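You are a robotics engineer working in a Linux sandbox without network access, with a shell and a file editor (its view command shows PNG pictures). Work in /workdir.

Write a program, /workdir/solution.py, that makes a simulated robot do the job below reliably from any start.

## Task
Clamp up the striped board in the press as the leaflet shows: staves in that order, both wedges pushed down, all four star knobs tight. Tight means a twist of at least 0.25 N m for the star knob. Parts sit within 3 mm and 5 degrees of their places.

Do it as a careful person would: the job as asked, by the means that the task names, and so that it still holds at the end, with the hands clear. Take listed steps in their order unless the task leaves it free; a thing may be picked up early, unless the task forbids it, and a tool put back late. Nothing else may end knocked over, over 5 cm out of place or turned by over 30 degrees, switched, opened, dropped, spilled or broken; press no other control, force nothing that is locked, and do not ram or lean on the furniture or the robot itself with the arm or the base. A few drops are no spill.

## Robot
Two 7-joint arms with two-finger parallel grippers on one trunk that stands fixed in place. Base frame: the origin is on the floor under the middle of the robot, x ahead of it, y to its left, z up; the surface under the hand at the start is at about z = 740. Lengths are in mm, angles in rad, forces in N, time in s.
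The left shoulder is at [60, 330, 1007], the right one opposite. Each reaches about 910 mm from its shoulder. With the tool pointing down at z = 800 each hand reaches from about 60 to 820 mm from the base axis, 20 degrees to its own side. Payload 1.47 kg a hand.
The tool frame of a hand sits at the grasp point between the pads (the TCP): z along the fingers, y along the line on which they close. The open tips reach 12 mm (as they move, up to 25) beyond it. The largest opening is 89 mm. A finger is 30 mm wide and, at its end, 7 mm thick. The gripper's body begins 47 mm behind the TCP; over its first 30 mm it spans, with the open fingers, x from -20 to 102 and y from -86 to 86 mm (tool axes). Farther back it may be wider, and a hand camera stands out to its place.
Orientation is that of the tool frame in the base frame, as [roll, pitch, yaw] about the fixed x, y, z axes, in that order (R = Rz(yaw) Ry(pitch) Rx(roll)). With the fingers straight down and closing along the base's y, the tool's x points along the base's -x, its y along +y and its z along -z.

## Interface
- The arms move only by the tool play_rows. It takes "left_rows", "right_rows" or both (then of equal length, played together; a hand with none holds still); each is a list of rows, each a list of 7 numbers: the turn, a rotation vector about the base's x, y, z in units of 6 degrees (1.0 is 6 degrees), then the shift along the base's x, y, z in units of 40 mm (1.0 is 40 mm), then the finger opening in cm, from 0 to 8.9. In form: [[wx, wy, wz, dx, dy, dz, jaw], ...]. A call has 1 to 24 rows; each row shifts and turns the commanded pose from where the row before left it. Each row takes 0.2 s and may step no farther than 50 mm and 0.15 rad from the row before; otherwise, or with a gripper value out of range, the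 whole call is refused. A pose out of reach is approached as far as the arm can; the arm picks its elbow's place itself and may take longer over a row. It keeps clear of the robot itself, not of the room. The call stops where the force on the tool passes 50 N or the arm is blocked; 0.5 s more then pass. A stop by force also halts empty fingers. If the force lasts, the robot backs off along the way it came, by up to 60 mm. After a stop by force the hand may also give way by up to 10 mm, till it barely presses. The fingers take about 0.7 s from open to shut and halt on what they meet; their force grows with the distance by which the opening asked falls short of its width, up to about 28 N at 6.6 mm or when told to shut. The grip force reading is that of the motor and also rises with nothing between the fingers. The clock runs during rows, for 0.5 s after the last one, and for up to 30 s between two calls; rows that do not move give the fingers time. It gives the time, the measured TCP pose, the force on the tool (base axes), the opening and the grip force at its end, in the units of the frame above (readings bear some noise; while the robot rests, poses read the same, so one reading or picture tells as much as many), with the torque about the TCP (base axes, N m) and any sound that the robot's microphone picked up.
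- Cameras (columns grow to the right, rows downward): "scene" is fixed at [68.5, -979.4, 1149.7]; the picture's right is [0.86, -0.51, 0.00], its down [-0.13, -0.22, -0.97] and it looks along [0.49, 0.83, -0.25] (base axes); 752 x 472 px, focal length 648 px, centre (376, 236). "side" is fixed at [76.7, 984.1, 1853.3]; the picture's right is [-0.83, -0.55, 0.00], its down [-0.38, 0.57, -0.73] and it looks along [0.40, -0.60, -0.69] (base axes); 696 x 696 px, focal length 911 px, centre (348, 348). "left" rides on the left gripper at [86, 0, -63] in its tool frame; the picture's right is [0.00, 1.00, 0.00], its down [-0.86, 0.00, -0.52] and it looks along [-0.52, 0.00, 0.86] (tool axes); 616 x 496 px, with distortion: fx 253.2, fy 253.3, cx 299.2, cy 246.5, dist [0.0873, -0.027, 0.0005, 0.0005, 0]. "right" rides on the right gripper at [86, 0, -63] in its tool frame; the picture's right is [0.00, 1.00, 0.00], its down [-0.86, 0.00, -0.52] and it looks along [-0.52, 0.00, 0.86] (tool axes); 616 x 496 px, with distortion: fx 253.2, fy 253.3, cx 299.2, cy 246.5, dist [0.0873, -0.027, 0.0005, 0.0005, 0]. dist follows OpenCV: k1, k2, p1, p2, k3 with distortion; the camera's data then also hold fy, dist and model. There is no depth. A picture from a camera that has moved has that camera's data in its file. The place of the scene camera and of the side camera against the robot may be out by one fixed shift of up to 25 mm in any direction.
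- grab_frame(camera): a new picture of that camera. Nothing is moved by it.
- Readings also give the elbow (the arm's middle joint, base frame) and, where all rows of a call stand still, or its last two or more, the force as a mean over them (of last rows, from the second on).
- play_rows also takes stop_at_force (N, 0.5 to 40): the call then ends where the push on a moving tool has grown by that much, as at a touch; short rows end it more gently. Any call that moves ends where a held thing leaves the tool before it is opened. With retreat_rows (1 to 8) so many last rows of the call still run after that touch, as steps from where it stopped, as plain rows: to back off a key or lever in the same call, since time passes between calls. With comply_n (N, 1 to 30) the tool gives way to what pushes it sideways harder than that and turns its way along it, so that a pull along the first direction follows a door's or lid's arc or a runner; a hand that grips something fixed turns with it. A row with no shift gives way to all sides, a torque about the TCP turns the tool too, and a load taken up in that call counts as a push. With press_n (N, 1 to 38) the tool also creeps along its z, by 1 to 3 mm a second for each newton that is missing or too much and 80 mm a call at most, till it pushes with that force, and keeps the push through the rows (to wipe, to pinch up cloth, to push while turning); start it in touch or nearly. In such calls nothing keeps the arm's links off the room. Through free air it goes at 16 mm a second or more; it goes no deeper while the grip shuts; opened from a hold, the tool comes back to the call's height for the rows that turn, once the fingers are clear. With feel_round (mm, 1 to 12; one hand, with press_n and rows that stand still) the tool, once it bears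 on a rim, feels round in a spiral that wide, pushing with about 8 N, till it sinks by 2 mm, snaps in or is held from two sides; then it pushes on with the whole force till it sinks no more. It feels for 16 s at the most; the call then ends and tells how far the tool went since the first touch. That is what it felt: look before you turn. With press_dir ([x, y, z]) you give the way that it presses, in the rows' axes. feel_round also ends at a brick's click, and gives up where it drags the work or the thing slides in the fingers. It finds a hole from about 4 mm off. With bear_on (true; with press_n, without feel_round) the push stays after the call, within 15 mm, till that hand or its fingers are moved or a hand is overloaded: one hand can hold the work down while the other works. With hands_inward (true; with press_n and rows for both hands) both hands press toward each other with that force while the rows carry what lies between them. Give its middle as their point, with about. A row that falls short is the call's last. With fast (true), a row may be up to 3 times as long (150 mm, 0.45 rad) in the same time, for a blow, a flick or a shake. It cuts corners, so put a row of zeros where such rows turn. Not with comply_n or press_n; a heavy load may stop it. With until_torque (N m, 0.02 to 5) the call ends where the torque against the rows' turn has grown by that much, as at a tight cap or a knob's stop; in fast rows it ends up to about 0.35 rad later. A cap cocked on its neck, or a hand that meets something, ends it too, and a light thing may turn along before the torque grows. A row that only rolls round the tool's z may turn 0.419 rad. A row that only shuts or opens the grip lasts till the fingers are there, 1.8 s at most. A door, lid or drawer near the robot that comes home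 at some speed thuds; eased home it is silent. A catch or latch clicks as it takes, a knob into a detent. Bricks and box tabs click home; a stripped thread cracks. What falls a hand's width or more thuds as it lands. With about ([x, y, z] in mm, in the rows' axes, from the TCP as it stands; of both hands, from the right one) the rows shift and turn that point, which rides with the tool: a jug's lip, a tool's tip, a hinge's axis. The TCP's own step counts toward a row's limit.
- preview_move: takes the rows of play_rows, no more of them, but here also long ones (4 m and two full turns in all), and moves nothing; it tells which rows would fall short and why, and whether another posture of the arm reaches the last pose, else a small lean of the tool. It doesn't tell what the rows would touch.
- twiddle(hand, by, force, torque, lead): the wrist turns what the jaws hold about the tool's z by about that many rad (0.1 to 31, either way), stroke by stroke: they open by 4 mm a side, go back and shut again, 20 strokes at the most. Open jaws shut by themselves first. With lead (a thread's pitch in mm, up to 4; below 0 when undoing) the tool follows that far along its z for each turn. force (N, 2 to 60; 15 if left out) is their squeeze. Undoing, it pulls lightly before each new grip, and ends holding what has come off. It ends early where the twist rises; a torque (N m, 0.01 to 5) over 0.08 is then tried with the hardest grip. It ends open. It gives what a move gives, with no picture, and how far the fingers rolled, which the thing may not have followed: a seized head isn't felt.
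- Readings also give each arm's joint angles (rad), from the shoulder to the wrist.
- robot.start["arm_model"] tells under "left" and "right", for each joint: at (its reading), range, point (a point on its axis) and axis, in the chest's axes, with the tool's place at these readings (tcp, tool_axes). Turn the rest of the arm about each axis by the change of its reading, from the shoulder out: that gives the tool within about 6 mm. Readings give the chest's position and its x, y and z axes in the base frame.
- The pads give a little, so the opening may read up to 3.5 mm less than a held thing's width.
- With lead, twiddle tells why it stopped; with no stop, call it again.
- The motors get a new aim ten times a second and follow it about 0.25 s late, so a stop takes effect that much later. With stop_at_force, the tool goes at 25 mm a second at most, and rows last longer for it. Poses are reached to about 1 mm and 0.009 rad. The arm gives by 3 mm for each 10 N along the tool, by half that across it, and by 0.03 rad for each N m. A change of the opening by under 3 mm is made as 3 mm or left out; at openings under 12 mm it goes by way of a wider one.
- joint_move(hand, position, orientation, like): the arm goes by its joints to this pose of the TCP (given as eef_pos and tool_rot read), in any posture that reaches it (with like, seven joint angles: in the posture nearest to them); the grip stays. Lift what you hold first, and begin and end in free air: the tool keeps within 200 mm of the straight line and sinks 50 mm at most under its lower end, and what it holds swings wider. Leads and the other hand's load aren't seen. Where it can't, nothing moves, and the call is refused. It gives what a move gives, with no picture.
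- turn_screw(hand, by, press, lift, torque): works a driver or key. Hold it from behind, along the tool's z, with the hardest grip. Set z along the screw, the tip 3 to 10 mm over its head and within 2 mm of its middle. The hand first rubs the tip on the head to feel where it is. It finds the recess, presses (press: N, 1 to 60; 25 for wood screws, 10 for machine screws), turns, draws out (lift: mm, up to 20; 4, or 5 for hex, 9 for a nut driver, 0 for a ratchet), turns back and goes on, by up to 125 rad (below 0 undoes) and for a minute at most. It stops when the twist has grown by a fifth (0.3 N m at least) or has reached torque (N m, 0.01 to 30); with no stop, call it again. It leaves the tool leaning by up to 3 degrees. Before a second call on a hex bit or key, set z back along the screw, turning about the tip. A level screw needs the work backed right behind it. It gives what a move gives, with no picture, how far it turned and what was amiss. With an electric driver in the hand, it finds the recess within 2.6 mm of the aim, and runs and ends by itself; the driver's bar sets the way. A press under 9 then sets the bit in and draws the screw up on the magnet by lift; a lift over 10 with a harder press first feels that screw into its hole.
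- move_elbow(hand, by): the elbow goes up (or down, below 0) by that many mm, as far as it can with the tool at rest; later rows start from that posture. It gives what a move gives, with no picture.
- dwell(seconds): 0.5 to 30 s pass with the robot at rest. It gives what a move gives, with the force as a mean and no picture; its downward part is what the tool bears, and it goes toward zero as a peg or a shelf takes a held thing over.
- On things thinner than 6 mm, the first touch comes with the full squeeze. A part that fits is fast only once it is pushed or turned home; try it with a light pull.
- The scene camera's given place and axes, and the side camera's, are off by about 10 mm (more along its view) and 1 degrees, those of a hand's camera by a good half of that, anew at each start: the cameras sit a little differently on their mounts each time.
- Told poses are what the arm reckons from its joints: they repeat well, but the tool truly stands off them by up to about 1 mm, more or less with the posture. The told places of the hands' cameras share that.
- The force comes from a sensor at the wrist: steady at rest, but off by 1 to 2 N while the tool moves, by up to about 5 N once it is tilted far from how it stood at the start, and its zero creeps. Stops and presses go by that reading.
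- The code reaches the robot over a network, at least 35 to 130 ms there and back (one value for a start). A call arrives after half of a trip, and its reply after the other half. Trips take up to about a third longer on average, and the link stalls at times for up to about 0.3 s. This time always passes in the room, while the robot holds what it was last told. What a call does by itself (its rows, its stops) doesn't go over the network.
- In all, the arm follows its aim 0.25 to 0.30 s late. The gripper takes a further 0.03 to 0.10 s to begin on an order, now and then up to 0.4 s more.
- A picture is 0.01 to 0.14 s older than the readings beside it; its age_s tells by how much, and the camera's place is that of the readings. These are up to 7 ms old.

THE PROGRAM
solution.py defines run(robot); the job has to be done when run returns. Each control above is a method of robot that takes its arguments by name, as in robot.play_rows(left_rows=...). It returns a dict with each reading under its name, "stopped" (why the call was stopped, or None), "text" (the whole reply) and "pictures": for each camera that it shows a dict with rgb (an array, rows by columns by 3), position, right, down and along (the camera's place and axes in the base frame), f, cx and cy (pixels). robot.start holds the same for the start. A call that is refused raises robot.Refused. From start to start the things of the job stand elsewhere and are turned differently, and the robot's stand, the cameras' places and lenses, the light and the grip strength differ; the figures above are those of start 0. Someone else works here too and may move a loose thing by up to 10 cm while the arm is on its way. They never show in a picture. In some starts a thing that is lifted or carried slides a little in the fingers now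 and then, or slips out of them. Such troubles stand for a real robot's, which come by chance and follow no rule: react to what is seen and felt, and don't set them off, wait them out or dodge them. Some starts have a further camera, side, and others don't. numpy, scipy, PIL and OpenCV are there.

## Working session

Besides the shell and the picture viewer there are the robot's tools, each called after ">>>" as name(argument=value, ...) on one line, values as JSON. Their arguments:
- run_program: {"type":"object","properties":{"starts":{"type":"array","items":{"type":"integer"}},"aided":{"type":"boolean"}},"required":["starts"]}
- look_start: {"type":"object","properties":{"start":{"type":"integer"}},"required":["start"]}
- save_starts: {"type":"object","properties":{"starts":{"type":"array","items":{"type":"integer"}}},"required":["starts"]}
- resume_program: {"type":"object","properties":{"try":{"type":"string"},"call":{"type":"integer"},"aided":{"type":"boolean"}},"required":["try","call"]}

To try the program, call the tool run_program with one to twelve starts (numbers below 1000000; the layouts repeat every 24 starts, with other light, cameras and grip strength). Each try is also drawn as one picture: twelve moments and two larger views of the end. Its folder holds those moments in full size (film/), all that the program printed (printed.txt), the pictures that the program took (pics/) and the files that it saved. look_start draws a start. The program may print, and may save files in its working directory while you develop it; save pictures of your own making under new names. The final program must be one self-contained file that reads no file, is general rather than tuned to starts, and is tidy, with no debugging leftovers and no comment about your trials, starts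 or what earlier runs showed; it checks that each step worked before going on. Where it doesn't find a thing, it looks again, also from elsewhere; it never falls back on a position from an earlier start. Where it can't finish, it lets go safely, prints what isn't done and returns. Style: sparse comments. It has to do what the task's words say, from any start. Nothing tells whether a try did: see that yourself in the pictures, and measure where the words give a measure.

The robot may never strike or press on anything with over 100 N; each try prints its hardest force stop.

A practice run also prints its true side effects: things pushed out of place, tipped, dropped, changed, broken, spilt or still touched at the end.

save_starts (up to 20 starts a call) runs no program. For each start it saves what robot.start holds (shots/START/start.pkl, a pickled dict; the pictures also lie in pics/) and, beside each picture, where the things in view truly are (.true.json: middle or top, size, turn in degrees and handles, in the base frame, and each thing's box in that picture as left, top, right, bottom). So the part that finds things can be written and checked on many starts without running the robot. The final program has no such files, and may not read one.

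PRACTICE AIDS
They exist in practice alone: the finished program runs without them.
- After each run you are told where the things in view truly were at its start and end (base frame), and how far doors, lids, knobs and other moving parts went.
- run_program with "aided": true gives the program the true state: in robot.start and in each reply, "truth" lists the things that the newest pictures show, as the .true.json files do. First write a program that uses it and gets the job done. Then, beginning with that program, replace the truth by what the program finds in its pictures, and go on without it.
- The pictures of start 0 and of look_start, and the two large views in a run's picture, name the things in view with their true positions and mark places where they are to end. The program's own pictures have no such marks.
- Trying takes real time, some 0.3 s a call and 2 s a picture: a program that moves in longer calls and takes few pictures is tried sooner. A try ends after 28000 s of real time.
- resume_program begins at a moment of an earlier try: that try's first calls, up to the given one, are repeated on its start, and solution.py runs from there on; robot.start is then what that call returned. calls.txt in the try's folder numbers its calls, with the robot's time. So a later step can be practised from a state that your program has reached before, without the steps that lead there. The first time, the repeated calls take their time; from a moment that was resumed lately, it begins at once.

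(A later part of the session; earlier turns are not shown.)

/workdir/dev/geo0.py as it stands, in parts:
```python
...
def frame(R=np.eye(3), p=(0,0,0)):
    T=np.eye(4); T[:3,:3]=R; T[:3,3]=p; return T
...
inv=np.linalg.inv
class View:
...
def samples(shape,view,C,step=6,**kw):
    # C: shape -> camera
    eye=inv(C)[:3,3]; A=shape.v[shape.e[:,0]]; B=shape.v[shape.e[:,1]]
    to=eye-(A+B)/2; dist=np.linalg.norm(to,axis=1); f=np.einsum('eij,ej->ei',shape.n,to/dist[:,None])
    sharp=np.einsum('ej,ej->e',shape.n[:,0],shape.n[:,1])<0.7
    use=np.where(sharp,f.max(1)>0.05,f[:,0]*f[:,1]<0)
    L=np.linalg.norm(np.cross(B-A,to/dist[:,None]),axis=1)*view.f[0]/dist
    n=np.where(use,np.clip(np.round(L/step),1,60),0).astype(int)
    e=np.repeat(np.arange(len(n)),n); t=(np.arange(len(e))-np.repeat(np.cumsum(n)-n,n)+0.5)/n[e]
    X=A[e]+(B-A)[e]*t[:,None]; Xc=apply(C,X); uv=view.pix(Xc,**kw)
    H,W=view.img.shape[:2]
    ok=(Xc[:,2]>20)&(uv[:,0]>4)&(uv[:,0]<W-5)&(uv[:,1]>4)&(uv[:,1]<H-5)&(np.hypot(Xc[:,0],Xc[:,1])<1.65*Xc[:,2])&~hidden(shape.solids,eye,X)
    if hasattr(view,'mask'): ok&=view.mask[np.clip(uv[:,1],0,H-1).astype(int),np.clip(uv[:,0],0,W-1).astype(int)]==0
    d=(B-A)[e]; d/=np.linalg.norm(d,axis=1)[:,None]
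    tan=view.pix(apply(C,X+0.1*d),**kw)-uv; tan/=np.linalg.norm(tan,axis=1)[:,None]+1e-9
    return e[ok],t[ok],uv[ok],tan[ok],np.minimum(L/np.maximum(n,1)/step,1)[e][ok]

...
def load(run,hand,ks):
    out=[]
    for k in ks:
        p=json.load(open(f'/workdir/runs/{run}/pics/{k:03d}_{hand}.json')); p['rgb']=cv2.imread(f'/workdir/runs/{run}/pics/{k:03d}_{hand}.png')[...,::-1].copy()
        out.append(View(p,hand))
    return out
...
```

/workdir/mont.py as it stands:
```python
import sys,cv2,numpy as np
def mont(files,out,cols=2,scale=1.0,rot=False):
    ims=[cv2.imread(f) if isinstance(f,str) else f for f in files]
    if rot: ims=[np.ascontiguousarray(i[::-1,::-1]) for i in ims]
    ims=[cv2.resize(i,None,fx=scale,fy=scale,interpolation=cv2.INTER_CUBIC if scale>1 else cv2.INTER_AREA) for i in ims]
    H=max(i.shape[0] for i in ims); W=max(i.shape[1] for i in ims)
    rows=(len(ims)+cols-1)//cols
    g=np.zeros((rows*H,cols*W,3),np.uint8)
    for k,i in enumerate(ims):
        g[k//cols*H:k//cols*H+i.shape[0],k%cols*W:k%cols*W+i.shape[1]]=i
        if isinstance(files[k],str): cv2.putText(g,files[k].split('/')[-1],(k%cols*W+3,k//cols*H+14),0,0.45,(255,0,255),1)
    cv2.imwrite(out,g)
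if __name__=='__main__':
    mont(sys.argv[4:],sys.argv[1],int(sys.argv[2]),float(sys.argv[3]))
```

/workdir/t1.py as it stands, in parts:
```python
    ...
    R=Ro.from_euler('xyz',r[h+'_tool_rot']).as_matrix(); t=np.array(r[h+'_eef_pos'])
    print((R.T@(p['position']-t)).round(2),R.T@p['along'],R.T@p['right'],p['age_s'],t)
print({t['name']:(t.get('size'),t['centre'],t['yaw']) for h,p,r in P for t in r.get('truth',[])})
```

View /workdir/tmp/m.png

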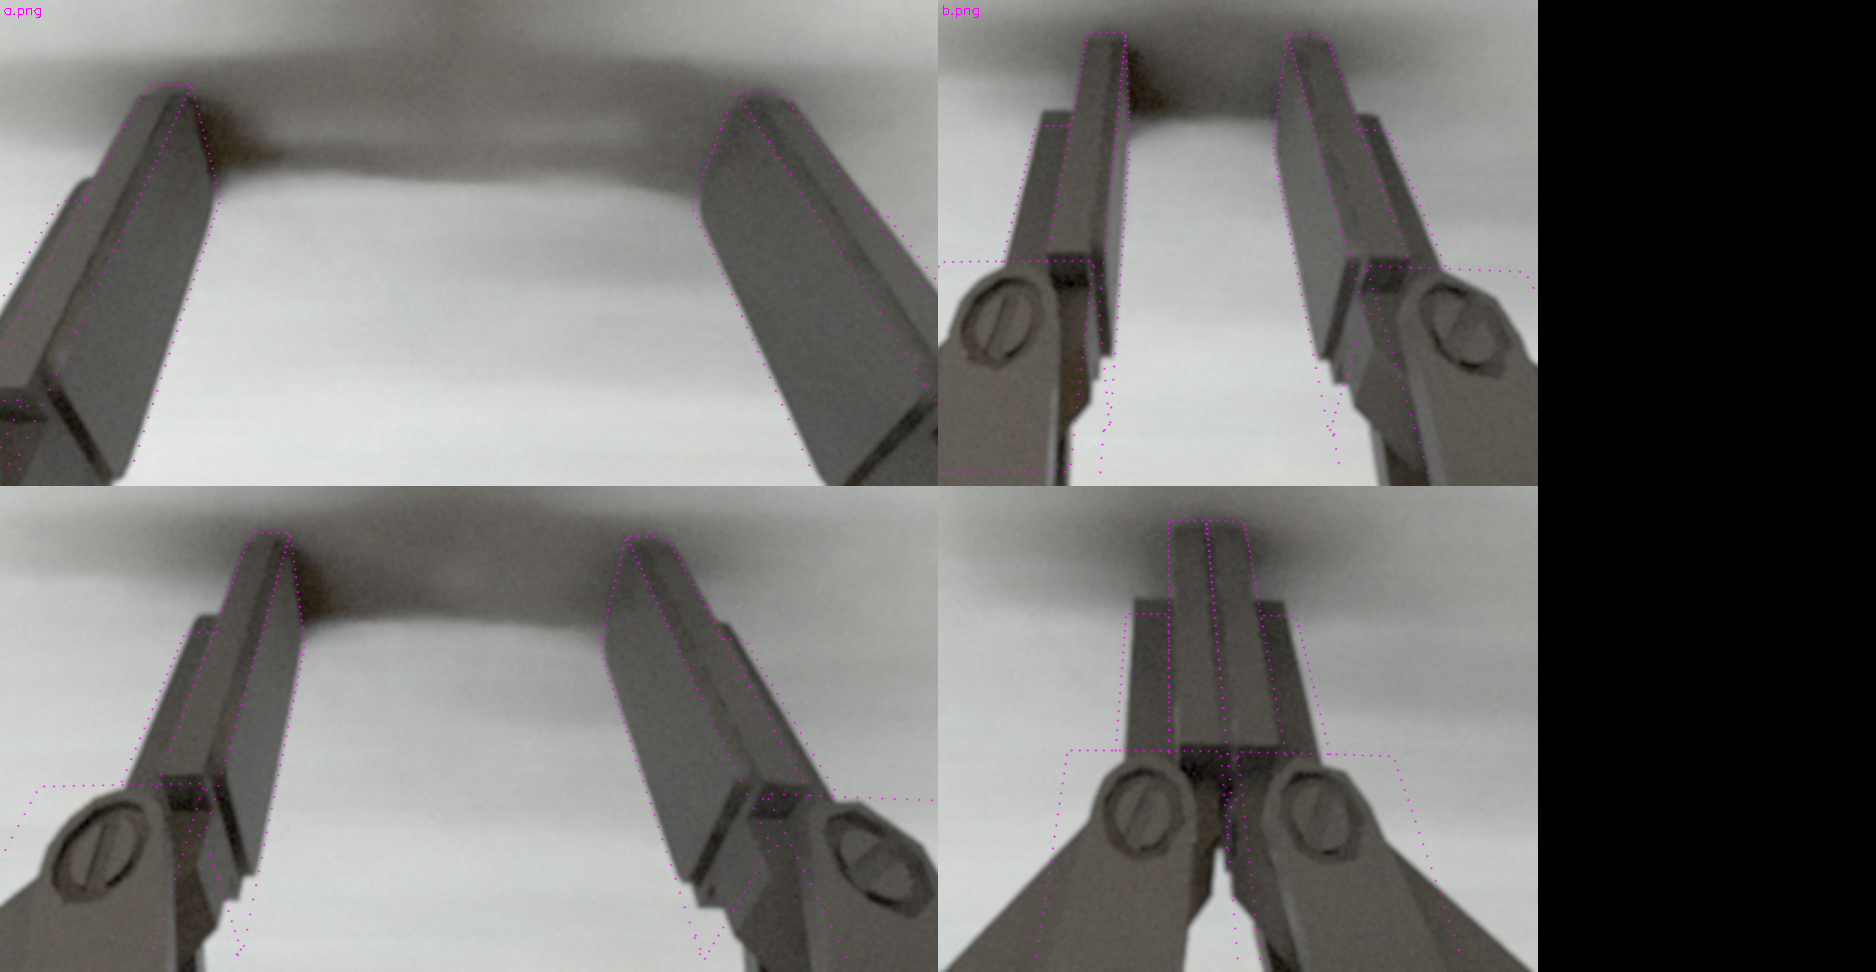

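```bash
cd /workdir; python - <<'EOF'
import glob,pickle,sys,numpy as np
sys.path.insert(0,'dev')
from geo0 import *
from mont import mont
f=sorted(glob.glob('runs/007_start1/pics/*.png')); print(f)
mont([f[i] for i in (2,3,6,7,4,8)],'tmp/m.png',3,1.0)
m=pickle.load(open('runs/007_start1/meta.pkl','rb'))
for e in m:
    h=e['hand']; e['pic']['rgb']=np.zeros((4,4,3),np.uint8); v=View(e['pic'],h); T=frame(Ro.from_euler('xyz',e['r'][h+'_tool_rot']).as_matrix(),e['r'][h+'_eef_pos']); C=inv(T)@v.told; print(h,C[:3,3],Ro.from_matrix(C[:3,:3]).as_euler('xyz',degrees=True),e['pic']['age_s'])
EOF
```

```text
['runs/007_start1/pics/000_left.png', 'runs/007_start1/pics/000_right.png', 'runs/007_start1/pics/000_scene.png', 'runs/007_start1/pics/000_side.png', 'runs/007_start1/pics/003_right.png', 'runs/007_start1/pics/006_left.png', 'runs/007_start1/pics/008_left.png', 'runs/007_start1/pics/011_left.png', 'runs/007_start1/pics/013_left.png', 'runs/007_start1/pics/016_left.png', 'runs/007_start1/pics/020_right.png', 'runs/007_start1/pics/022_right.png', 'runs/007_start1/pics/025_right.png', 'runs/007_start1/pics/027_right.png']
right [ 85.1   -0.29 -63.3 ] [-31.05  -0.1   89.96] 0.126
left [ 86.7    0.5  -63.51] [-31.03  -0.12  89.94] 0.134
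left [ 86.62   0.16 -63.56] [-31.03   0.07  89.95] 0.117
left [ 86.78   0.26 -63.24] [-31.01   0.07  89.94] 0.104
left [ 86.51  -0.31 -63.35] [-31.03  -0.06  89.95] 0.131
left [ 85.36   0.98 -63.39] [-31.05  -0.05  89.91] 0.126
right [ 84.47  -0.32 -62.6 ] [-31.08   0.03  89.88] 0.116
right [ 84.67  -0.85 -62.98] [-31.16  -0.03  89.84] 0.111
right [ 85.84   0.68 -62.18] [-30.97  -0.04  89.93] 0.12
right [ 85.63  -0.42 -62.97] [-31.13   0.07  90.01] 0.118
```

View /workdir/tmp/m.png

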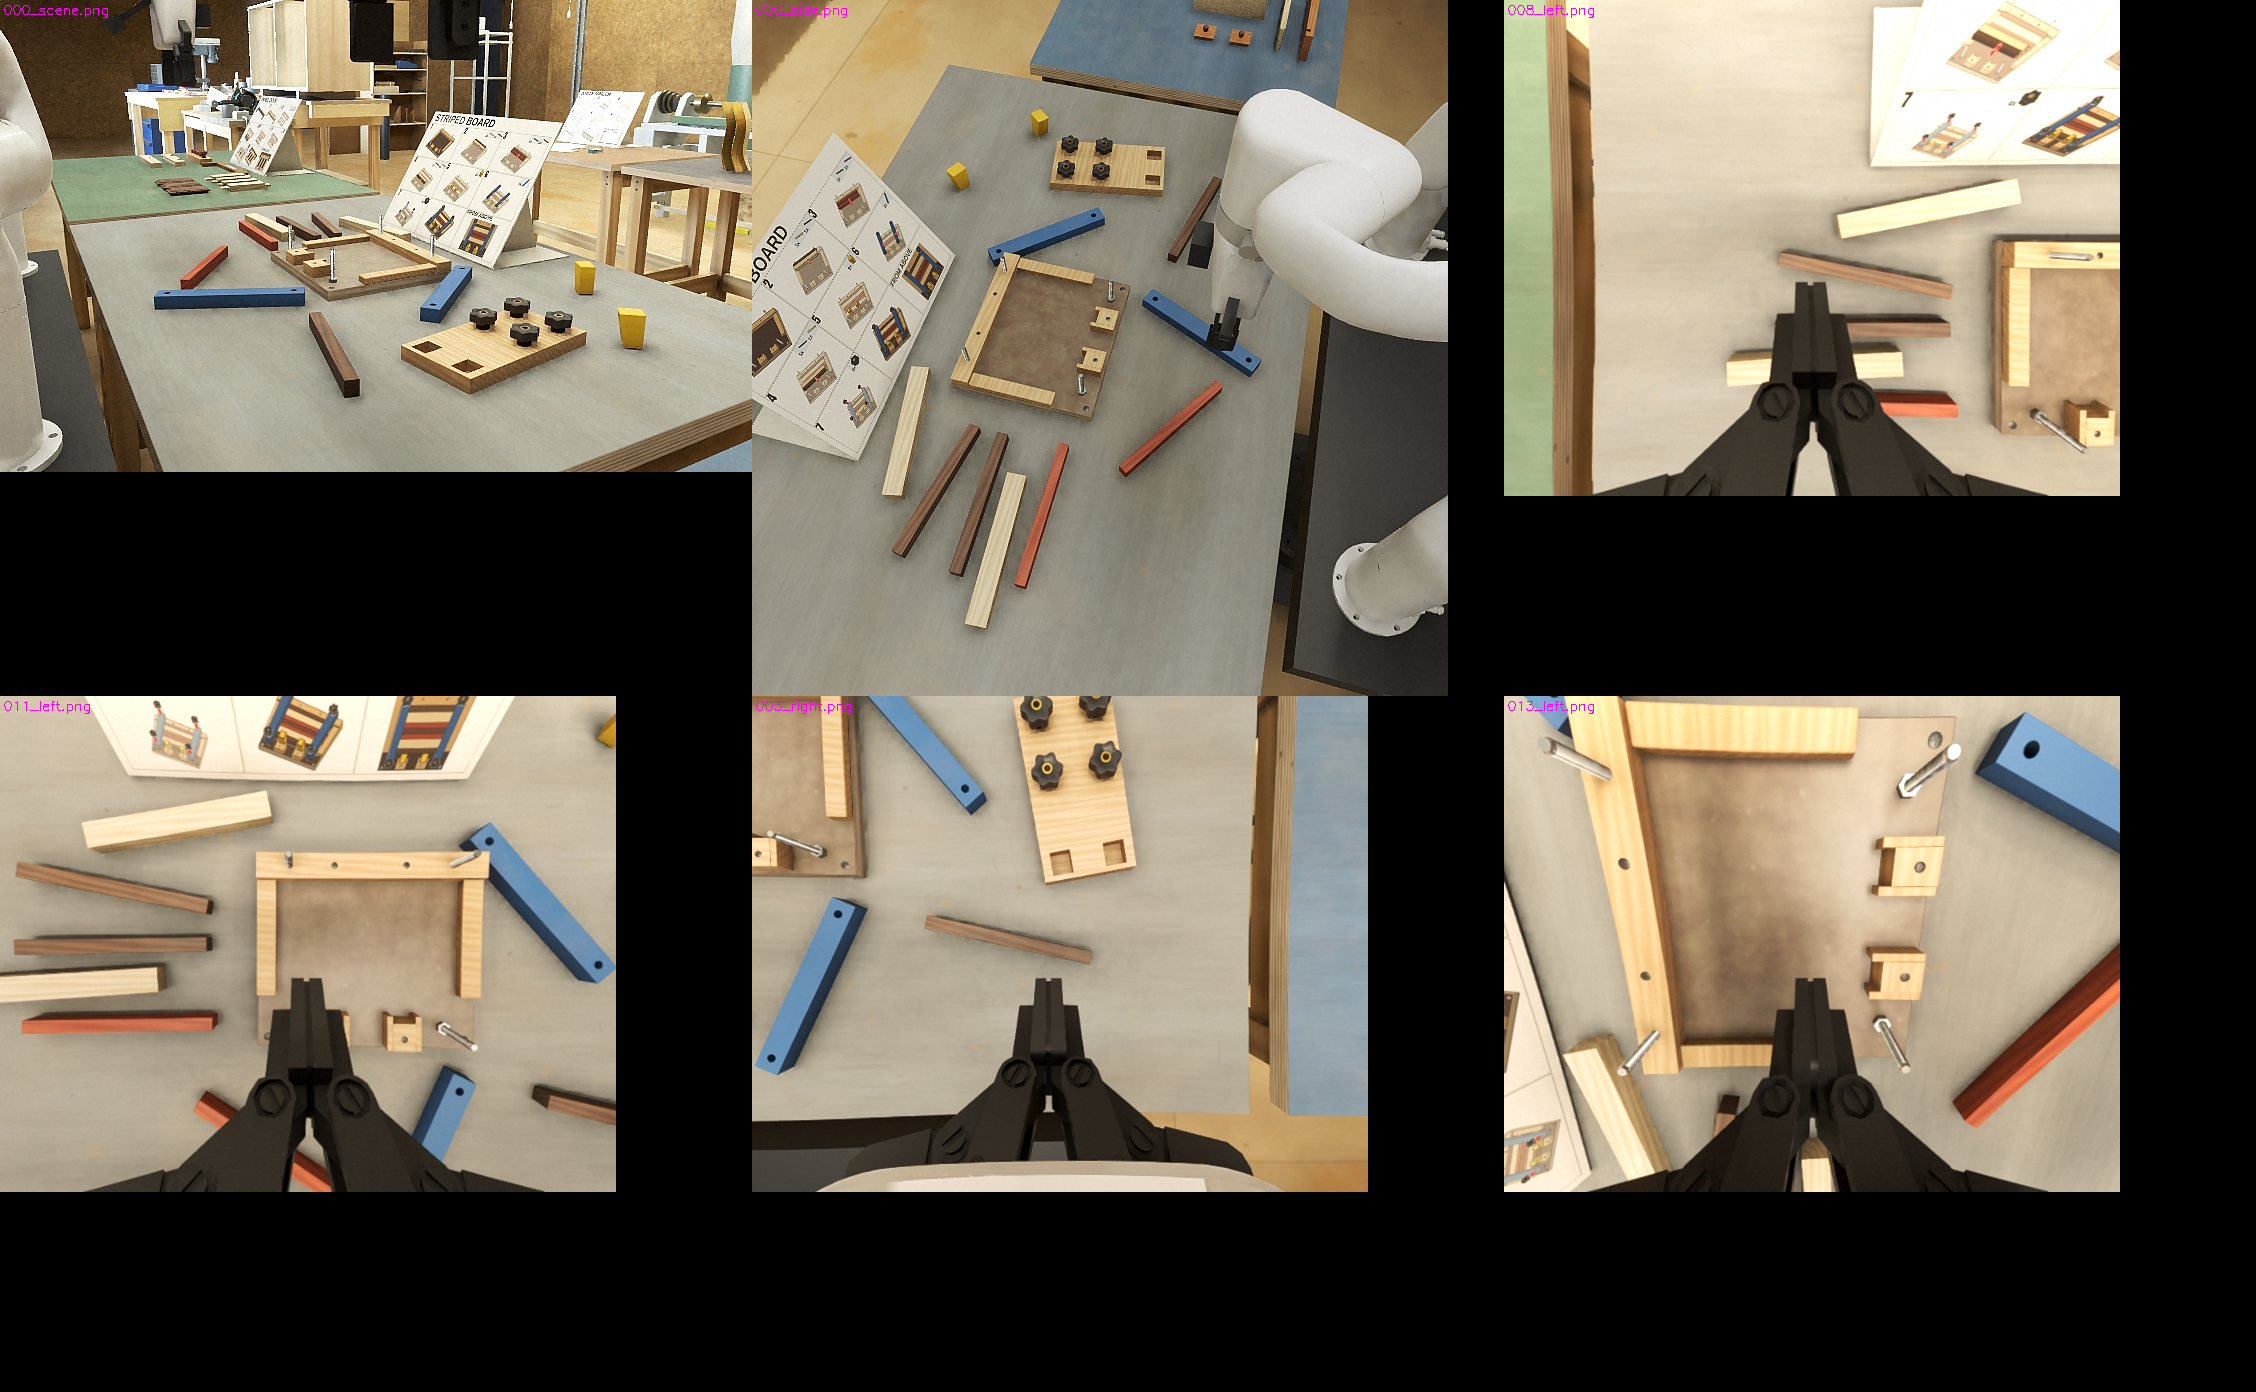

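```bash
mkdir -p /workdir/src; cd /workdir/src; cat > a_geo.py <<'EOF'
"""Clamps up the striped board in the press: staves, wedges, bars, star knobs.

Lengths are in mm, angles in rad. A pose is a 4 x 4 matrix in the base frame unless its name says otherwise.
"""
import cv2
import numpy as np
from numpy import pi, radians as rad
from numpy.linalg import inv, norm
from scipy.spatial.transform import Rotation

TABLE = 740.0
ORDER = ("walnut", "ash", "padauk", "walnut", "padauk", "ash", "walnut")  # from the fence, as on the leaflet

# Places in the press frame: origin on the table under the middle of the fence's face, x towards the fence.
BED = 18.0
SLOTS = (-42.0, 42.0)
BAR_X, BAR_Y = -83.0, (-95.0, 95.0)
STUD_X, STUD_TOP = (15.0, -181.0), 77.0


# ---------------------------------------------------------------- geometry

def rotv(w):
    return Rotation.from_rotvec(w).as_matrix()


def logv(R):
    return Rotation.from_matrix(R).as_rotvec()


def frame(R=np.eye(3), p=(0, 0, 0)):
    T = np.eye(4)
    T[:3, :3], T[:3, 3] = R, p
    return T


def flat(x, y, z, yaw=0.0):
    c, s = np.cos(yaw), np.sin(yaw)
    return np.array([[c, -s, 0, x], [s, c, 0, y], [0, 0, 1, z], [0, 0, 0, 1.0]])


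def turned(*w):
    return frame(rotv(w))


def nudge(v):
    """A small move: three shifts in mm, three turns in hundredths of a radian."""
    return frame(rotv(np.asarray(v[3:6]) / 100), v[:3])


def apply(T, X):
    return np.asarray(X) @ T[:3, :3].T + T[:3, 3]


def wrap(angle, period=2 * pi):
    return (angle + period / 2) % period - period / 2


def heading(v):
    return np.arctan2(v[..., 1], v[..., 0])


def ramp(x, zero, one):
    return np.clip((x - zero) / (one - zero), 0, 1)


def circle(x, y, z, r, n=16):
    a = np.arange(n) * 2 * pi / n
    return np.c_[x + r * np.cos(a), y + r * np.sin(a), np.full(n, z)]


class Shape:
    """Edges to fit to pictures, convex solids that hide what is behind them, and boxes for clearance."""

    def __init__(self):
        self.ends, self.normals, self.weights = np.zeros((0, 2, 3)), np.zeros((0, 2, 3)), np.zeros(0)
        self.solids, self.corners = [], []
        self.box_poses, self.box_halves = np.zeros((0, 4, 4)), np.zeros((0, 3))

    def _edges(self, a, b, n0, n1, weight):
        if weight:
            self.ends = np.r_[self.ends, np.stack([a, b], 1)]
            self.normals = np.r_[self.normals, np.stack(np.broadcast_arrays(n0, n1, a)[:2], 1)]
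            self.weights = np.r_[self.weights, np.full(len(a), weight)]

    def prism(self, low, high, weights=(0.3, 1, 1), solid=True):
        """Corners run anticlockwise; the weights are those of the foot, side and top edges."""
        low, high = np.array(low, float), np.array(high, float)
        low2, high2 = np.roll(low, -1, 0), np.roll(high, -1, 0)
        sides = np.cross(low2 - low, high - low)
        sides /= norm(sides, axis=1)[:, None]
        up = np.array([0, 0, 1.0])
        self._edges(low, low2, sides, -up, weights[0])
        self._edges(low, high, sides, np.roll(sides, 1, 0), weights[1])
        self._edges(high, high2, sides, up, weights[2])
        if solid:
            self.solids.append((np.r_[sides, [-up, up]], np.r_[(sides * low).sum(1), -low[0, 2], high[0, 2]]))
            self.corners.append(np.r_[low, high])
        return self

    def room(self, x0, x1, y0, y1, z0, z1, pose=np.eye(4)):
        low, high = np.array([x0, y0, z0], float), np.array([x1, y1, z1], float)
        self.box_poses = np.r_[self.box_poses, [pose @ frame(p=(low + high) / 2)]]
        self.box_halves = np.r_[self.box_halves, [abs(high - low) / 2]]
        return self

    def box(self, x0, x1, y0, y1, z0, z1, **options):
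        y0, y1 = sorted((y0, y1))
        base = [(x0, y0), (x1, y0), (x1, y1), (x0, y1)]
        self.prism([(*p, z0) for p in base], [(*p, z1) for p in base], **options)
        return self.room(x0, x1, y0, y1, z0, z1)

    def rod(self, x, y, r, z0, z1, **options):
        self.prism(circle(x, y, z0, r), circle(x, y, z1, r), **options)
        return self.room(x - r, x + r, y - r, y + r, z0, z1)

    def mark(self, points, facing=(0, 0, 1), weight=1):
        points = np.array(points, float)
        self._edges(points, np.roll(points, -1, 0), np.array(facing, float), np.zeros(3), weight)
        return self


def press_shape():
    s = Shape().box(-208, 30, -135, 135, 0, BED).box(0, 30, -135, 135, BED, 36)
    for side, slot, stud_y in zip((-1, 1), SLOTS, BAR_Y):
        s.box(-142, 0, side * 112, side * 135, BED, 30)
        s.box(-204, -172, slot - 13, slot + 13, BED, 38)
        for cheek in (-1, 1):
            s.box(-204, -163.6, slot + cheek * 13, slot + cheek * 20, BED, 38)
        for x, foot in zip(STUD_X, (36, 25)):
            s.rod(x, stud_y, 4, foot, STUD_TOP - 1, weights=(0, 1, 0))
        s.room(STUD_X[1] - 7, STUD_X[1] + 7, stud_y - 7, stud_y + 7, BED, 25)
        s.mark(circle(-190.3, slot, 38, 3.8)).mark(circle(15, slot, 36, 3.8)).mark(circle(-196, side * 123, BED, 4.5))
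    return s


def stick_shape(length, width, holes=()):
    s = Shape().box(-length / 2, length / 2, -width / 2, width / 2, -11, 11)
    for x in holes:
        for face in (-1, 1):
            s.mark(circle(x, 0, 11 * face, 5), (0, 0, face))
    return s


def wedge_shape():
    """Its upright face looks along x."""
    foot = [(-6, -12, -25), (16, -12, -25), (16, 12, -25), (-6, 12, -25)]
    top = [(-16, -12, 25), (16, -12, 25), (16, 12, 25), (-16, 12, 25)]
    return Shape().prism(foot, top, weights=(1, 1, 1)).room(-16, 16, -12, 12, -25, 25)


def knob_shape():
    lobes = 17 + 2.2 * np.cos(np.arange(48) * pi / 4)
    s = Shape().prism(circle(0, 0, -1, lobes, 48), circle(0, 0, 11, lobes, 48), weights=(1, 0, 1), solid=False)
    s.prism(circle(0, 0, -1, 15), circle(0, 0, 11, 15), weights=(0, 0, 0))
    s.mark(circle(0, 0, 11, 6.2)).mark(circle(0, 0, 11, 3.5), weight=0.5)
    for k in range(3):
        s.room(-19, 19, -11, 11, -11, 11, flat(0, 0, 0, k * pi / 3))
    return s


def leaflet_shape():
    """Origin under the middle of the lower edge, x away from the robot."""
    foot = [(0, -210, 0), (190, -210, 0), (190, 210, 0), (0, 210, 0)]
    ridge = [(190, -210, 265), (191, -210, 265), (191, 210, 265), (190, 210, 265)]
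    s = Shape().prism(foot, ridge, weights=(0, 0, 0))
    s.mark([foot[0], foot[3], ridge[3], ridge[0]], (-0.81, 0, 0.58))
    return s.room(0, 326, -210, 210, -60, 0, turned(0, -np.arctan2(265, 190), 0))


def finger_reach(gap):
    return np.interp(gap, (0, 20, 30, 40, 60, 75, 89), (24.5, 25, 24.9, 24, 21.1, 17.3, 12.2))


def hand_shape(gap):
    s, tip, inner = Shape(), finger_reach(gap), gap / 2
    for side in (-1, 1):
        s.box(-15, 15, side * inner, side * (inner + 7), tip - 44, tip)
        s.box(-11, 11, side * (inner + 7), side * (inner + 13.5), tip - 44, tip - 11)
        s.box(-19, 19, side * inner, side * (inner + 22), tip - 58, tip - 42)
        s.box(-19, 19, side * (inner + 4), side * (inner + 45), -75, tip - 56)
    s.box(-20, 20, -45, 45, -75, -47)
    return s.room(20, 103, -28, 28, -100, -47).room(-45, 45, -64, 64, -250, -77)


class Kind:
    def __init__(self, name, shape, half, rests=(np.eye(4),), twins=(np.eye(4),)):
        self.name, self.shape, self.half = name, shape, np.array(half, float)
        self.twins = twins  # turns that map it onto itself
        corners = np.concatenate(shape.corners + [shape.ends.reshape(-1, 3)])
        self.corners = corners
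        self.rests = [flat(0, 0, TABLE - apply(T, corners)[:, 2].min()) @ T for T in rests]


class Thing:
    def __init__(self, kind, pose):
        self.kind, self.pose, self.placed = kind, pose, False

    @property
    def at(self):
        return self.pose[:3, 3]


def stick(name, length, width, holes=()):
    twins = [np.eye(4)] + [turned(*w) for w in pi * np.eye(3)]
    return Kind(name, stick_shape(length, width, holes), (length / 2, width / 2, 11), twins=twins)


STAVES = {name: stick(name, 220, width) for name, width in (("walnut", 18), ("ash", 30), ("padauk", 16))}
BAR = stick("bar", 230, 30, holes=(-98, 98))
WEDGE = Kind("wedge", wedge_shape(), (16, 12, 25))
KNOB = Kind("knob", knob_shape().prism(circle(0, 0, -11, 8), circle(0, 0, -1, 8), weights=(0, 0, 0)), (19, 19, 11),
            twins=[flat(0, 0, 0, a) for a in rad(np.arange(0, 360, 10))])
HOLDER = Kind("holder", Shape().box(-112.5, 112.5, -60, 60, -10, 10), (112.5, 60, 10))
PRESS = Kind("press", press_shape(), (0, 0, 0))
LEAFLET = Kind("leaflet", leaflet_shape(), (0, 0, 0))
STOCK = {**{kind: ORDER.count(name) for name, kind in STAVES.items()}, BAR: 2, WEDGE: 2, KNOB: 4}
EOF
cat > b_vis.py <<'EOF'
from a_geo import *
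# ---------------------------------------------------------------- pictures

CAMERA = frame(rotv((-rad(31.05), 0, 0)), (0, 0, 0))
CAMERA = flat(86, 0, -63, pi / 2) @ CAMERA  # in the tool frame
CELL = 2.5
GRID_X, GRID_Y = np.meshgrid(np.arange(200, 1120, CELL), np.arange(-720, 860, CELL), indexing="ij")


class Eye:
    """What is known of one hand camera: how it sits on its mount, and the table's hue in its pictures."""

    def __init__(self):
        self.mount, self.doubt, self.grey = np.eye(4), 14, None


class View:
    def __init__(self, picture, eye, gap):
        self.eye, self.gap = eye, gap
        self.image = cv2.GaussianBlur(picture["rgb"].astype(np.float32), (0, 0), 0.7)
        u, _, v = np.linalg.svd(np.array([picture["right"], picture["down"], picture["along"]]).T)
        self.told = frame(u @ v, picture["position"])
        self.focal = np.array([picture["f"], picture.get("fy", picture["f"])])
        self.centre = np.array([picture["cx"], picture["cy"]])
        self.lens = np.array(picture.get("dist", np.zeros(5)))
        self.refresh()

    def refresh(self):
        self.pose = self.told @ self.eye.mount
        self.tool = self.told @ inv(CAMERA)
        self.maps, self.layers = {}, None
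        fingers = self.outline(hand_shape(self.gap).corners, inv(CAMERA @ self.eye.mount))
        size = 2 * self.eye.doubt + 1
        self.free = 1 - cv2.dilate(fingers, np.ones((size, size), np.uint8))

    def pixels(self, X):
        """Points in the camera's frame to pixels."""
        z = np.maximum(X[..., 2], 1e-3)
        x, y = X[..., 0] / z, X[..., 1] / z
        r = np.minimum(x * x + y * y, 3.0)
        k1, k2, p1, p2, k3 = self.lens
        gain = 1 + r * (k1 + r * (k2 + r * k3))
        bent = np.stack([x * gain + 2 * p1 * x * y + p2 * (r + 2 * x * x),
                         y * gain + p1 * (r + 2 * y * y) + 2 * p2 * x * y], -1)
        return np.clip(bent * self.focal + self.centre, -5000, 5000)

    def outline(self, bodies, to_camera):
        mask = np.zeros(self.image.shape[:2], np.uint8)
        for corners in bodies:
            X = apply(to_camera, corners)
            if X[:, 2].min() > 5:
                cv2.fillConvexPoly(mask, cv2.convexHull(np.round(self.pixels(X) * 16).astype(np.int32)), 1, shift=4)
        return mask

    def from_above(self, layer, z):
        """A layer of the picture on the grid, as if all that it shows lay at the height z."""
        if z not in self.maps:
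            X = apply(inv(self.pose), np.stack([GRID_X, GRID_Y, np.full(GRID_X.shape, z)], -1))
            uv = self.pixels(X).astype(np.float32)
            uv[np.hypot(X[..., 0], X[..., 1]) > 1.65 * X[..., 2]] = -99
            self.maps[z] = cv2.convertMaps(uv, None, cv2.CV_16SC2)
        return cv2.remap(layer, *self.maps[z], cv2.INTER_LINEAR)

    def colour(self, name):
        """How well each pixel matches a colour, judged against the grey of the table."""
        if self.layers is None:
            logs = np.log(np.maximum(self.image, 0) + 6)
            tone = np.dstack([logs[..., 0] - logs[..., 1], logs[..., 2] - logs[..., 1], logs.max(2)])
            seen = self.from_above(self.free * np.float32(1), TABLE) > 0.99
            seen &= (GRID_X > 300) & (GRID_X < 850) & (abs(GRID_Y - 80) < 480)
            tones = self.from_above(tone, TABLE)[seen]
            if self.eye.grey is None:
                self.eye.grey = np.median(tones, 0)
            like = tones[abs(tones - self.eye.grey)[:, :2].max(1) < 0.04]
            grey = np.median(like, 0) if len(like) > 300 else self.eye.grey
            self.layers = dict(tone=np.moveaxis(tone - grey.astype(np.float32), 2, 0))
        if name not in self.layers:
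            self.layers[name] = (COLOURS[name](*self.layers["tone"]) * self.free).astype(np.float32)
        return self.layers[name]


COLOURS = {  # from log red/green, log blue/green and log brightness
    "padauk": lambda r, b, v: ramp(r, 0.3, 0.45),
    "walnut": lambda r, b, v: ramp(r, 0.06, 0.14) * ramp(r, 0.45, 0.33) * ramp(b, -0.5, -0.35) * ramp(v, 0.2, 0.08),
    "ash": lambda r, b, v: ramp(v, 0.08, 0.25) * ramp(r, 0.16, 0.1) * ramp(r, -0.15, -0.08) * ramp(b, -0.3, -0.2),
    "bar": lambda r, b, v: ramp(b - r, 0.2, 0.45),
    "wedge": lambda r, b, v: ramp(b + r, -0.25, -0.45) * ramp(r, 0.45, 0.3),
    "knob": lambda r, b, v: ramp(v, -0.3, -0.5) * ramp(abs(r - b), 0.35, 0.22),
    "pine": lambda r, b, v: ramp(r - b, 0.1, 0.25) * ramp(v, 0.03, 0.2) * ramp(r, 0.35, 0.25) * ramp(b, -0.6, -0.45),
    "paper": lambda r, b, v: ramp(v, 0.08, 0.22) * ramp(abs(r - b), 0.2, 0.1),
    "table": lambda r, b, v: ramp(np.hypot(r, b), 0.1, 0.06) * ramp(v, 0.25, 0.15) * ramp(v, -0.6, -0.4),
}


def hidden(solids, eye, X):
    out = np.zeros(len(X), bool)
    for normals, offsets in solids:
        speed = (X - eye) @ normals.T
        with np.errstate(divide="ignore", invalid="ignore"):
            t = (offsets - 0.3 - normals @ eye) / speed
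        out |= np.where(speed < 0, t, 0).max(1).clip(0) < np.where(speed > 0, t, 1).min(1)
    return out


def edge_points(shape, view, to_camera, others):
    """Points along the shape's visible edges: (point, pixel, direction in the picture, weight)."""
    eye = inv(to_camera)[:3, 3]
    a, along = shape.ends[:, 0], shape.ends[:, 1] - shape.ends[:, 0]
    ray = eye - a - along / 2
    distance = norm(ray, axis=1)
    ray /= distance[:, None]
    facing = np.einsum("eij,ej->ei", shape.normals, ray)
    sharp = (shape.normals[:, 0] * shape.normals[:, 1]).sum(1) < 0.7
    shown = np.where(sharp, facing.max(1) > 0.05, facing.prod(1) < 0)
    span = norm(np.cross(along, ray), axis=1) * view.focal[0] / distance / 5
    count = np.where(shown, np.clip(np.round(span), 1, 60), 0).astype(int)
    e = np.repeat(np.arange(len(count)), count)
    t = (np.arange(len(e)) - np.repeat(np.cumsum(count) - count, count) + 0.5) / count[e]
    X = a[e] + along[e] * t[:, None]
    seen = apply(to_camera, X)
    uv = view.pixels(seen)
    size = np.array(view.free.shape[::-1])
    cell = np.clip(uv, 0, size - 1).astype(int)
    ok = (uv > 4).all(1) & (uv < size - 5).all(1) & (view.free[cell[:, 1], cell[:, 0]] > 0)
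    ok &= (seen[:, 2] > 20) & (np.hypot(seen[:, 0], seen[:, 1]) < 1.65 * seen[:, 2])
    ok[ok] = ~hidden(shape.solids, eye, X[ok])
    for thing in others:
        local = inv(thing.pose) @ view.pose
        ok[ok] = ~hidden(thing.kind.shape.solids, local[:3, 3], apply(local, seen[ok]))
    e, X, uv = e[ok], X[ok], uv[ok]
    tangent = view.pixels(apply(to_camera, X + 0.1 * along[e] / norm(along[e], axis=1)[:, None])) - uv
    tangent /= norm(tangent, axis=1)[:, None] + 1e-9
    return X, uv, tangent, np.minimum(span[e] / count[e], 1) * shape.weights[e]


def nearest_edges(view, uv, tangent, reach):
    """Looks across each edge point for the picture's edge: (direction, offset, strength from 0 to 1)."""
    across = np.c_[-tangent[:, 1], tangent[:, 0]]
    steps = np.arange(-reach - 1.5, reach + 1.6, 0.5)
    profile = 0
    for side in (-1.5, 0, 1.5):
        line = ((uv + side * tangent)[:, None] + steps[:, None] * across[:, None]).astype(np.float32)
        profile = profile + cv2.remap(view.image, line, None, cv2.INTER_CUBIC, borderMode=cv2.BORDER_REPLICATE) / 3
    slope, steps = norm(profile[:, 2:] - profile[:, :-2], axis=2), steps[2:-2]
    before, here, after = slope[:, :-2], slope[:, 1:-1], slope[:, 2:]
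    merit = ((here >= before) & (here > after)) * np.minimum(here, 25) * np.exp(-0.5 * (steps / (0.6 * reach)) ** 2)
    best = np.arange(len(uv)), merit.argmax(1)
    found = merit[best] > 0
    bend = np.minimum(before[best] - 2 * here[best] + after[best], -1e-6)
    offset = steps[best[1]] + found * 0.25 * (before[best] - after[best]) / bend
    return across, offset, found * ramp(here[best], 3, 12)


def fit_edges(shape, views, to_cameras, sigma, reaches, others=(), seeds=None):
    """Finds the parameters x, about 0 within sigma, for which to_cameras(x) lays the shape on the views' edges.

    Returns x, the share of the visible edges that the pictures bear out, and how much edge is visible.
    """
    sigma = np.array(sigma, float)
    x, axes = np.zeros(len(sigma)), np.eye(len(sigma))[sigma > 0]
    stiffness = 1 / sigma[sigma > 0] ** 2
    for reach in reaches:
        matches = []
        for i, (view, C) in enumerate(zip(views, seeds or to_cameras(x))):
            X, uv, tangent, weight = edge_points(shape, view, C, others)
            if len(X):
                across, offset, strength = nearest_edges(view, uv, tangent, reach)
                matches.append((i, X, across, uv + across * offset[:, None], weight, strength))
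        if not matches:
            return x, 0.0, 0.0

        def misses(y):
            C = to_cameras(y)
            return np.concatenate([((views[i].pixels(apply(C[i], X)) - goal) * across).sum(1)
                                   for i, X, across, goal, _, _ in matches])

        weight, strength = (np.concatenate([m[k] for m in matches]) for k in (4, 5))
        miss = misses(x)
        slope = np.array([(misses(x + 0.01 * axis) - miss) / 0.01 for axis in axes]).T
        left = np.zeros(len(miss)) if seeds else miss
        for _ in range(6):
            w = weight * strength / (1 + (left / max(0.5, reach / 4)) ** 2) ** 2
            step = -np.linalg.solve((slope.T * w) @ slope + np.diag(stiffness), (slope.T * w) @ miss + stiffness * (axes @ x))
            left = miss + slope @ step
        x, seeds = x + step @ axes, None
    return x, float((weight * ramp(strength, 0, 0.4) * ramp(abs(left), 1.5, 0.7)).sum() / weight.sum()), float(weight.sum())


ON_TABLE = (15, 15, 0, 0, 0, 20)


def refit(kind, pose, views, others=(), sigma=ON_TABLE, reaches=(8, 6, 4, 3, 2), axes=np.eye(3)):
    """Returns the fitted pose, its support from 0 to 1, and how much edge is visible. Sigma is along the axes."""
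    centre = frame(axes, pose[:3, 3])
    rest, cameras = inv(centre) @ pose, [inv(view.pose) @ centre for view in views]
    x, support, amount = fit_edges(kind.shape, views, lambda x: [C @ nudge(x) @ rest for C in cameras], sigma, reaches, others)
    return centre @ nudge(x) @ rest, support, amount


def colour_map(views, name, z):
    """The colour on the grid as the views agree on it, and where any of them sees."""
    total, weight = 0, 0
    for view in views:
        x, y, height = view.pose[:3, 3] - (0, 0, z)
        near = (height ** 2 / ((GRID_X - x) ** 2 + (GRID_Y - y) ** 2 + height ** 2)) ** 2
        total = total + near * view.from_above(view.colour(name), z)
        weight = weight + near * view.from_above(view.free * np.float32(1), z)
    return (total / np.maximum(weight, 1e-6)).astype(np.float32), (weight > 0.02).astype(np.float32)


def footprint(kind, pose, grow=0):
    """The grid cells that a thing covers."""
    mask = np.zeros(GRID_X.shape, np.uint8)
    xy = (apply(pose, kind.corners)[:, :2] - (GRID_X[0, 0], GRID_Y[0, 0])) / CELL
    cv2.fillConvexPoly(mask, cv2.convexHull(np.round(xy[:, ::-1]).astype(np.int32)), 1)
    size = 2 * int(abs(grow) / CELL) + 1
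    return (cv2.dilate if grow > 0 else cv2.erode)(mask, cv2.getStructuringElement(cv2.MORPH_ELLIPSE, (size, size))) > 0


def stencil(patches, yaw):
    """A filter from rectangles (x0, x1, y0, y1, weight), turned about the origin; later ones cover earlier ones."""
    n = int(max(np.hypot(max(map(abs, p[:2])), max(map(abs, p[2:4]))) for p in patches) / CELL) + 1
    gx, gy = np.mgrid[-n:n + 1, -n:n + 1] * CELL
    x, y = gx * np.cos(yaw) + gy * np.sin(yaw), gy * np.cos(yaw) - gx * np.sin(yaw)
    out = np.zeros(x.shape, np.float32)
    for x0, x1, y0, y1, weight in patches:
        out[(x >= x0) & (x <= x1) & (y >= y0) & (y <= y1)] = weight
    return np.maximum(out, 0) / np.maximum(out, 0).sum() - np.minimum(out, 0) / min(np.minimum(out, 0).sum(), -1) * 0.7


def matches(layer, patches, yaws, count, least, apart):
    """The best places (x, y, yaw) for a stencil on a layer of the grid."""
    best, turn = np.full(layer.shape, -1, np.float32), np.zeros(layer.shape)
    for yaw in yaws:
        score = cv2.filter2D(layer, -1, stencil(patches, yaw), borderType=cv2.BORDER_CONSTANT)
        turn[score > best] = yaw
        best = np.maximum(best, score)
    places = []
    while len(places) < count and best.max() > least:
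        cell = np.unravel_index(best.argmax(), best.shape)
        x, y, yaw = GRID_X[cell], GRID_Y[cell], turn[cell]
        places.append((x, y, yaw))
        dx, dy = GRID_X - x, GRID_Y - y
        best[(abs(dx * np.cos(yaw) + dy * np.sin(yaw)) < apart[0]) & (abs(dy * np.cos(yaw) - dx * np.sin(yaw)) < apart[1])] = -1
    return places


PRESS_STENCIL = [(-220, 44, -149, 149, -1), (0, 30, -135, 135, 1), (-142, 0, -135, -112, 1), (-142, 0, 112, 135, 1),
                 (-204, -164, -62, -22, 1), (-204, -164, 22, 62, 1)]


def find_press(views, near=None):
    layer, _ = colour_map(views, "pine", TABLE + 33)
    yaws = rad(np.arange(-40, 41, 5))
    if near is not None:
        layer, yaws = layer * footprint(PRESS, near, 45), [heading(near[:3, 0])]
    fits = [refit(PRESS, flat(x, y, TABLE, yaw), views, sigma=(15, 15, 6, 1, 1, 5), reaches=(10, 8, 6, 4, 3, 2))
            for x, y, yaw in matches(layer, PRESS_STENCIL, yaws, 3 if near is None else 1, 0.1, (20, 20))]
    pose, support, _ = max(fits, key=lambda fit: fit[1], default=(None, 0, 0))
    return pose if support > 0.4 else None


def calibrate(views, seen):
    """Fits the press and both camera mounts together. Seen holds the press's pose as each view shows it."""
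    eyes = list(dict.fromkeys(view.eye for view in views))
    guess = flat(*np.mean(seen, 0)[:2, 3], TABLE, heading(np.mean(seen, 0)[:3, 0]))

    def to_cameras(x):
        mounts = {eye: nudge(x[6 + 6 * i:]) for i, eye in enumerate(eyes)}
        return [inv(view.told @ mounts[view.eye]) @ guess @ nudge(x) for view in views]

    seeds = [inv(view.pose) @ pose for view, pose in zip(views, seen)]
    sigma = (30, 30, 0, 0, 0, 10) + (6, 6, 6, 1, 1, 1) * len(eyes)
    x, support, _ = fit_edges(PRESS.shape, views, to_cameras, sigma, (3, 6, 4, 3, 2, 2), seeds=seeds)
    for i, eye in enumerate(eyes):
        eye.mount, eye.doubt = nudge(x[6 + 6 * i:]), 3
    return guess @ nudge(x), support
EOF
cat > ../dev/off.py <<'EOF'
import sys,glob,pickle,re,time,json; sys.path[:0]=['/workdir/src','/workdir']
from b_vis import *
import b_vis
from mont import mont
np.set_printoptions(precision=2,suppress=True,linewidth=200)
def survey(run):
    m=pickle.load(open(f'/workdir/runs/{run}/meta.pkl','rb')); f=sorted(p for p in glob.glob(f'/workdir/runs/{run}/pics/*.png') if '/000_' not in p)
    eyes={'left':Eye(),'right':Eye()}; V=[]; th={}
    for e,p in zip(m,f):
        e['pic']['rgb']=cv2.imread(p)[...,::-1].copy(); h=e['hand']; v=View(e['pic'],eyes[h],e['r'][h+'_finger_gap']); v.hand=h; v.rgb=e['pic']['rgb']
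        v.rep=frame(Rotation.from_euler('xyz',e['r'][h+'_tool_rot']).as_matrix(),e['r'][h+'_eef_pos']); V.append(v)
        for t in e['truth'] or []: th[(t['name'],tuple(t['centre']))]=t
    return V,list(th.values())
def draw(view,things,scale=2,others=()):
    rgb=getattr(view,'rgb',None); rgb=view.image.astype(np.uint8) if rgb is None else rgb
    im=rgb[...,::-1].copy(); im[view.free==0]=im[view.free==0]*0.6+np.array([0,60,0])
    im=cv2.resize(im,None,fx=scale,fy=scale,interpolation=cv2.INTER_CUBIC)
    for t in things:
        X,uv,tan,w=edge_points(t.kind.shape,view,inv(view.pose)@t.pose,[o for o in things if o is not t])
        for p in uv: cv2.circle(im,(int(round(((p[0]+.5)*scale-.5)*16)),int(round(((p[1]+.5)*scale-.5)*16))),12,(255,0,255),-1,cv2.LINE_AA,4)
    return im
def xyz(T): return np.r_[T[:3,3],np.degrees(logv(T[:3,:3]))]
EOF
cat > ../dev/t_cal.py <<'EOF'
from off import *
for run in ('007_start0','007_start1','007_start3','007_start5'):
  for mode in (0,1):
    V,th=survey(run); t0=time.time()
    if mode:
        for v in V: v.told=v.rep@CAMERA; v.refresh()
    P=find_press([V[i] for i in (1,2,3)]); print(run,xyz(P),time.time()-t0) if not mode else 0
    use=[V[i] for i in (3,4,5,7,8,9)]; seen=[find_press([v],P) for v in use]
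    P,s=calibrate(use,seen); print('  ',mode,xyz(P),round(s,3),xyz(V[1].eye.mount),xyz(V[0].eye.mount),time.time()-t0)
    for v in V: v.refresh()
    print('     ',np.array([xyz(refit(PRESS,P,[v],sigma=(3,3,3,0,0,1),reaches=(3,2,2))[0])[:3]-P[:3,3] for v in use]).T.round(1).tolist())
mont([draw(V[i],[Thing(PRESS,P)],1.5) for i in (3,4,7,9)],'/workdir/tmp/m.png',2)
EOF
cd ../dev; python t_cal.py
```

```text
007_start0 [725.47 101.36 732.75   0.21   0.14   0.01] 0.6015923023223877
   0 [730.63 101.49 740.     0.     0.     0.8 ] 0.843 [ 0.13 -4.99 -6.52  0.    0.17 -0.67] [ 3.77 -1.28 -2.37 -0.39  0.02 -0.57] 1.389291524887085
      [[-0.1, -0.3, -0.1, 0.7, 1.1, 0.3], [-0.3, 0.0, 0.1, 1.6, 0.3, 0.1], [-0.3, 0.5, -0.0, -1.8, -1.7, -0.4]]
   1 [730.81 101.23 740.     0.     0.     0.71] 0.895 [ 0.01 -4.99 -7.13 -0.1   0.24 -0.61] [ 4.87 -1.26 -3.26 -0.42 -0.09 -0.64] 1.208679437637329
      [[-0.0, -0.2, -0.0, 0.2, 0.1, 0.3], [-0.1, -0.0, 0.1, 0.4, -0.5, 0.0], [-0.1, 0.3, -0.1, -0.5, -0.1, -0.3]]
007_start1 [735.55  47.99 745.5   -0.3   -0.45  -0.32] 0.49124860763549805
   0 [730.18  47.23 740.     0.     0.    -0.9 ] 0.872 [-3.26  1.51  7.09 -0.41  0.51  0.67] [  1.22   1.   -10.1    0.     0.25   1.3 ] 1.2279508113861084
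      [[0.1, 0.1, -0.4, 0.3, 0.2, -0.6], [0.2, -0.1, -0.1, 0.5, -0.1, -0.3], [-0.1, -0.2, 0.8, -0.6, -0.9, 1.0]]
   1 [730.67  49.98 740.     0.     0.     0.09] 0.905 [-4.34  1.99  6.86 -0.4   0.65 -0.41] [ 1.09 -0.13 -9.83 -0.23  0.29  0.21] 1.3493766784667969
      [[-0.0, 0.2, -0.5, 0.4, -0.0, -0.0], [-0.1, -0.1, -0.1, 0.1, 0.1, 0.0], [-0.4, -0.3, 0.8, -0.4, -0.0, 0.1]]
007_start3 [733.22 150.15 735.47  -0.3   -0.4   -0.5 ] 0.5434892177581787
   0 [729.96 150.95 740.     0.     0.     0.06] 0.859 [ 2.73  4.14 -9.08 -0.26 -0.16 -0.52] [ 3.65  0.16 -6.36 -0.16 -0.16  0.61] 1.2384040355682373
      [[0.3, 0.0, -0.1, -0.1, 0.8, -0.0], [0.3, -0.6, -0.1, -0.2, 0.5, 0.1], [-0.5, 0.1, 0.3, 0.2, -1.6, 0.0]]
   1 [729.33 151.98 740.     0.     0.     0.73] 0.917 [ 2.23  4.65 -9.57 -0.24 -0.13 -1.18] [ 1.83  2.15 -5.36  0.17  0.22  0.02] 1.2100164890289307
      [[0.0, -0.2, -0.1, 0.5, 0.1, 0.1], [0.2, -0.2, -0.0, 0.3, -0.0, -0.1], [-0.5, 0.4, 0.2, -1.1, -0.1, -0.1]]
007_start5 [728.55 148.29 732.92  -0.57   1.04   0.41] 0.5032577514648438
   0 [729.92 151.59 740.     0.     0.     0.16] 0.818 [ 0.52 -0.32 -6.2   0.31 -0.65  0.26] [-1.26  6.81  0.01  0.17 -0.81 -0.03] 1.2126197814941406
      [[-0.2, -0.5, -0.2, 0.5, 1.4, 0.6], [-0.1, -0.7, -0.1, 0.8, 0.6, -0.2], [-0.2, 0.8, 0.3, -1.0, -2.1, -0.6]]
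   1 [730.04 150.03 740.     0.     0.    -0.25] 0.872 [-0.54 -0.35 -6.29  0.23 -0.44  0.72] [-1.49  8.06  0.59  0.15 -0.78  0.38] 1.2243564128875732
      [[0.1, -0.1, -0.2, 0.4, 0.8, 0.2], [0.4, -0.1, -0.1, 1.2, 0.4, -0.2], [-0.9, 0.1, 0.3, -1.1, -1.3, -0.1]]
```

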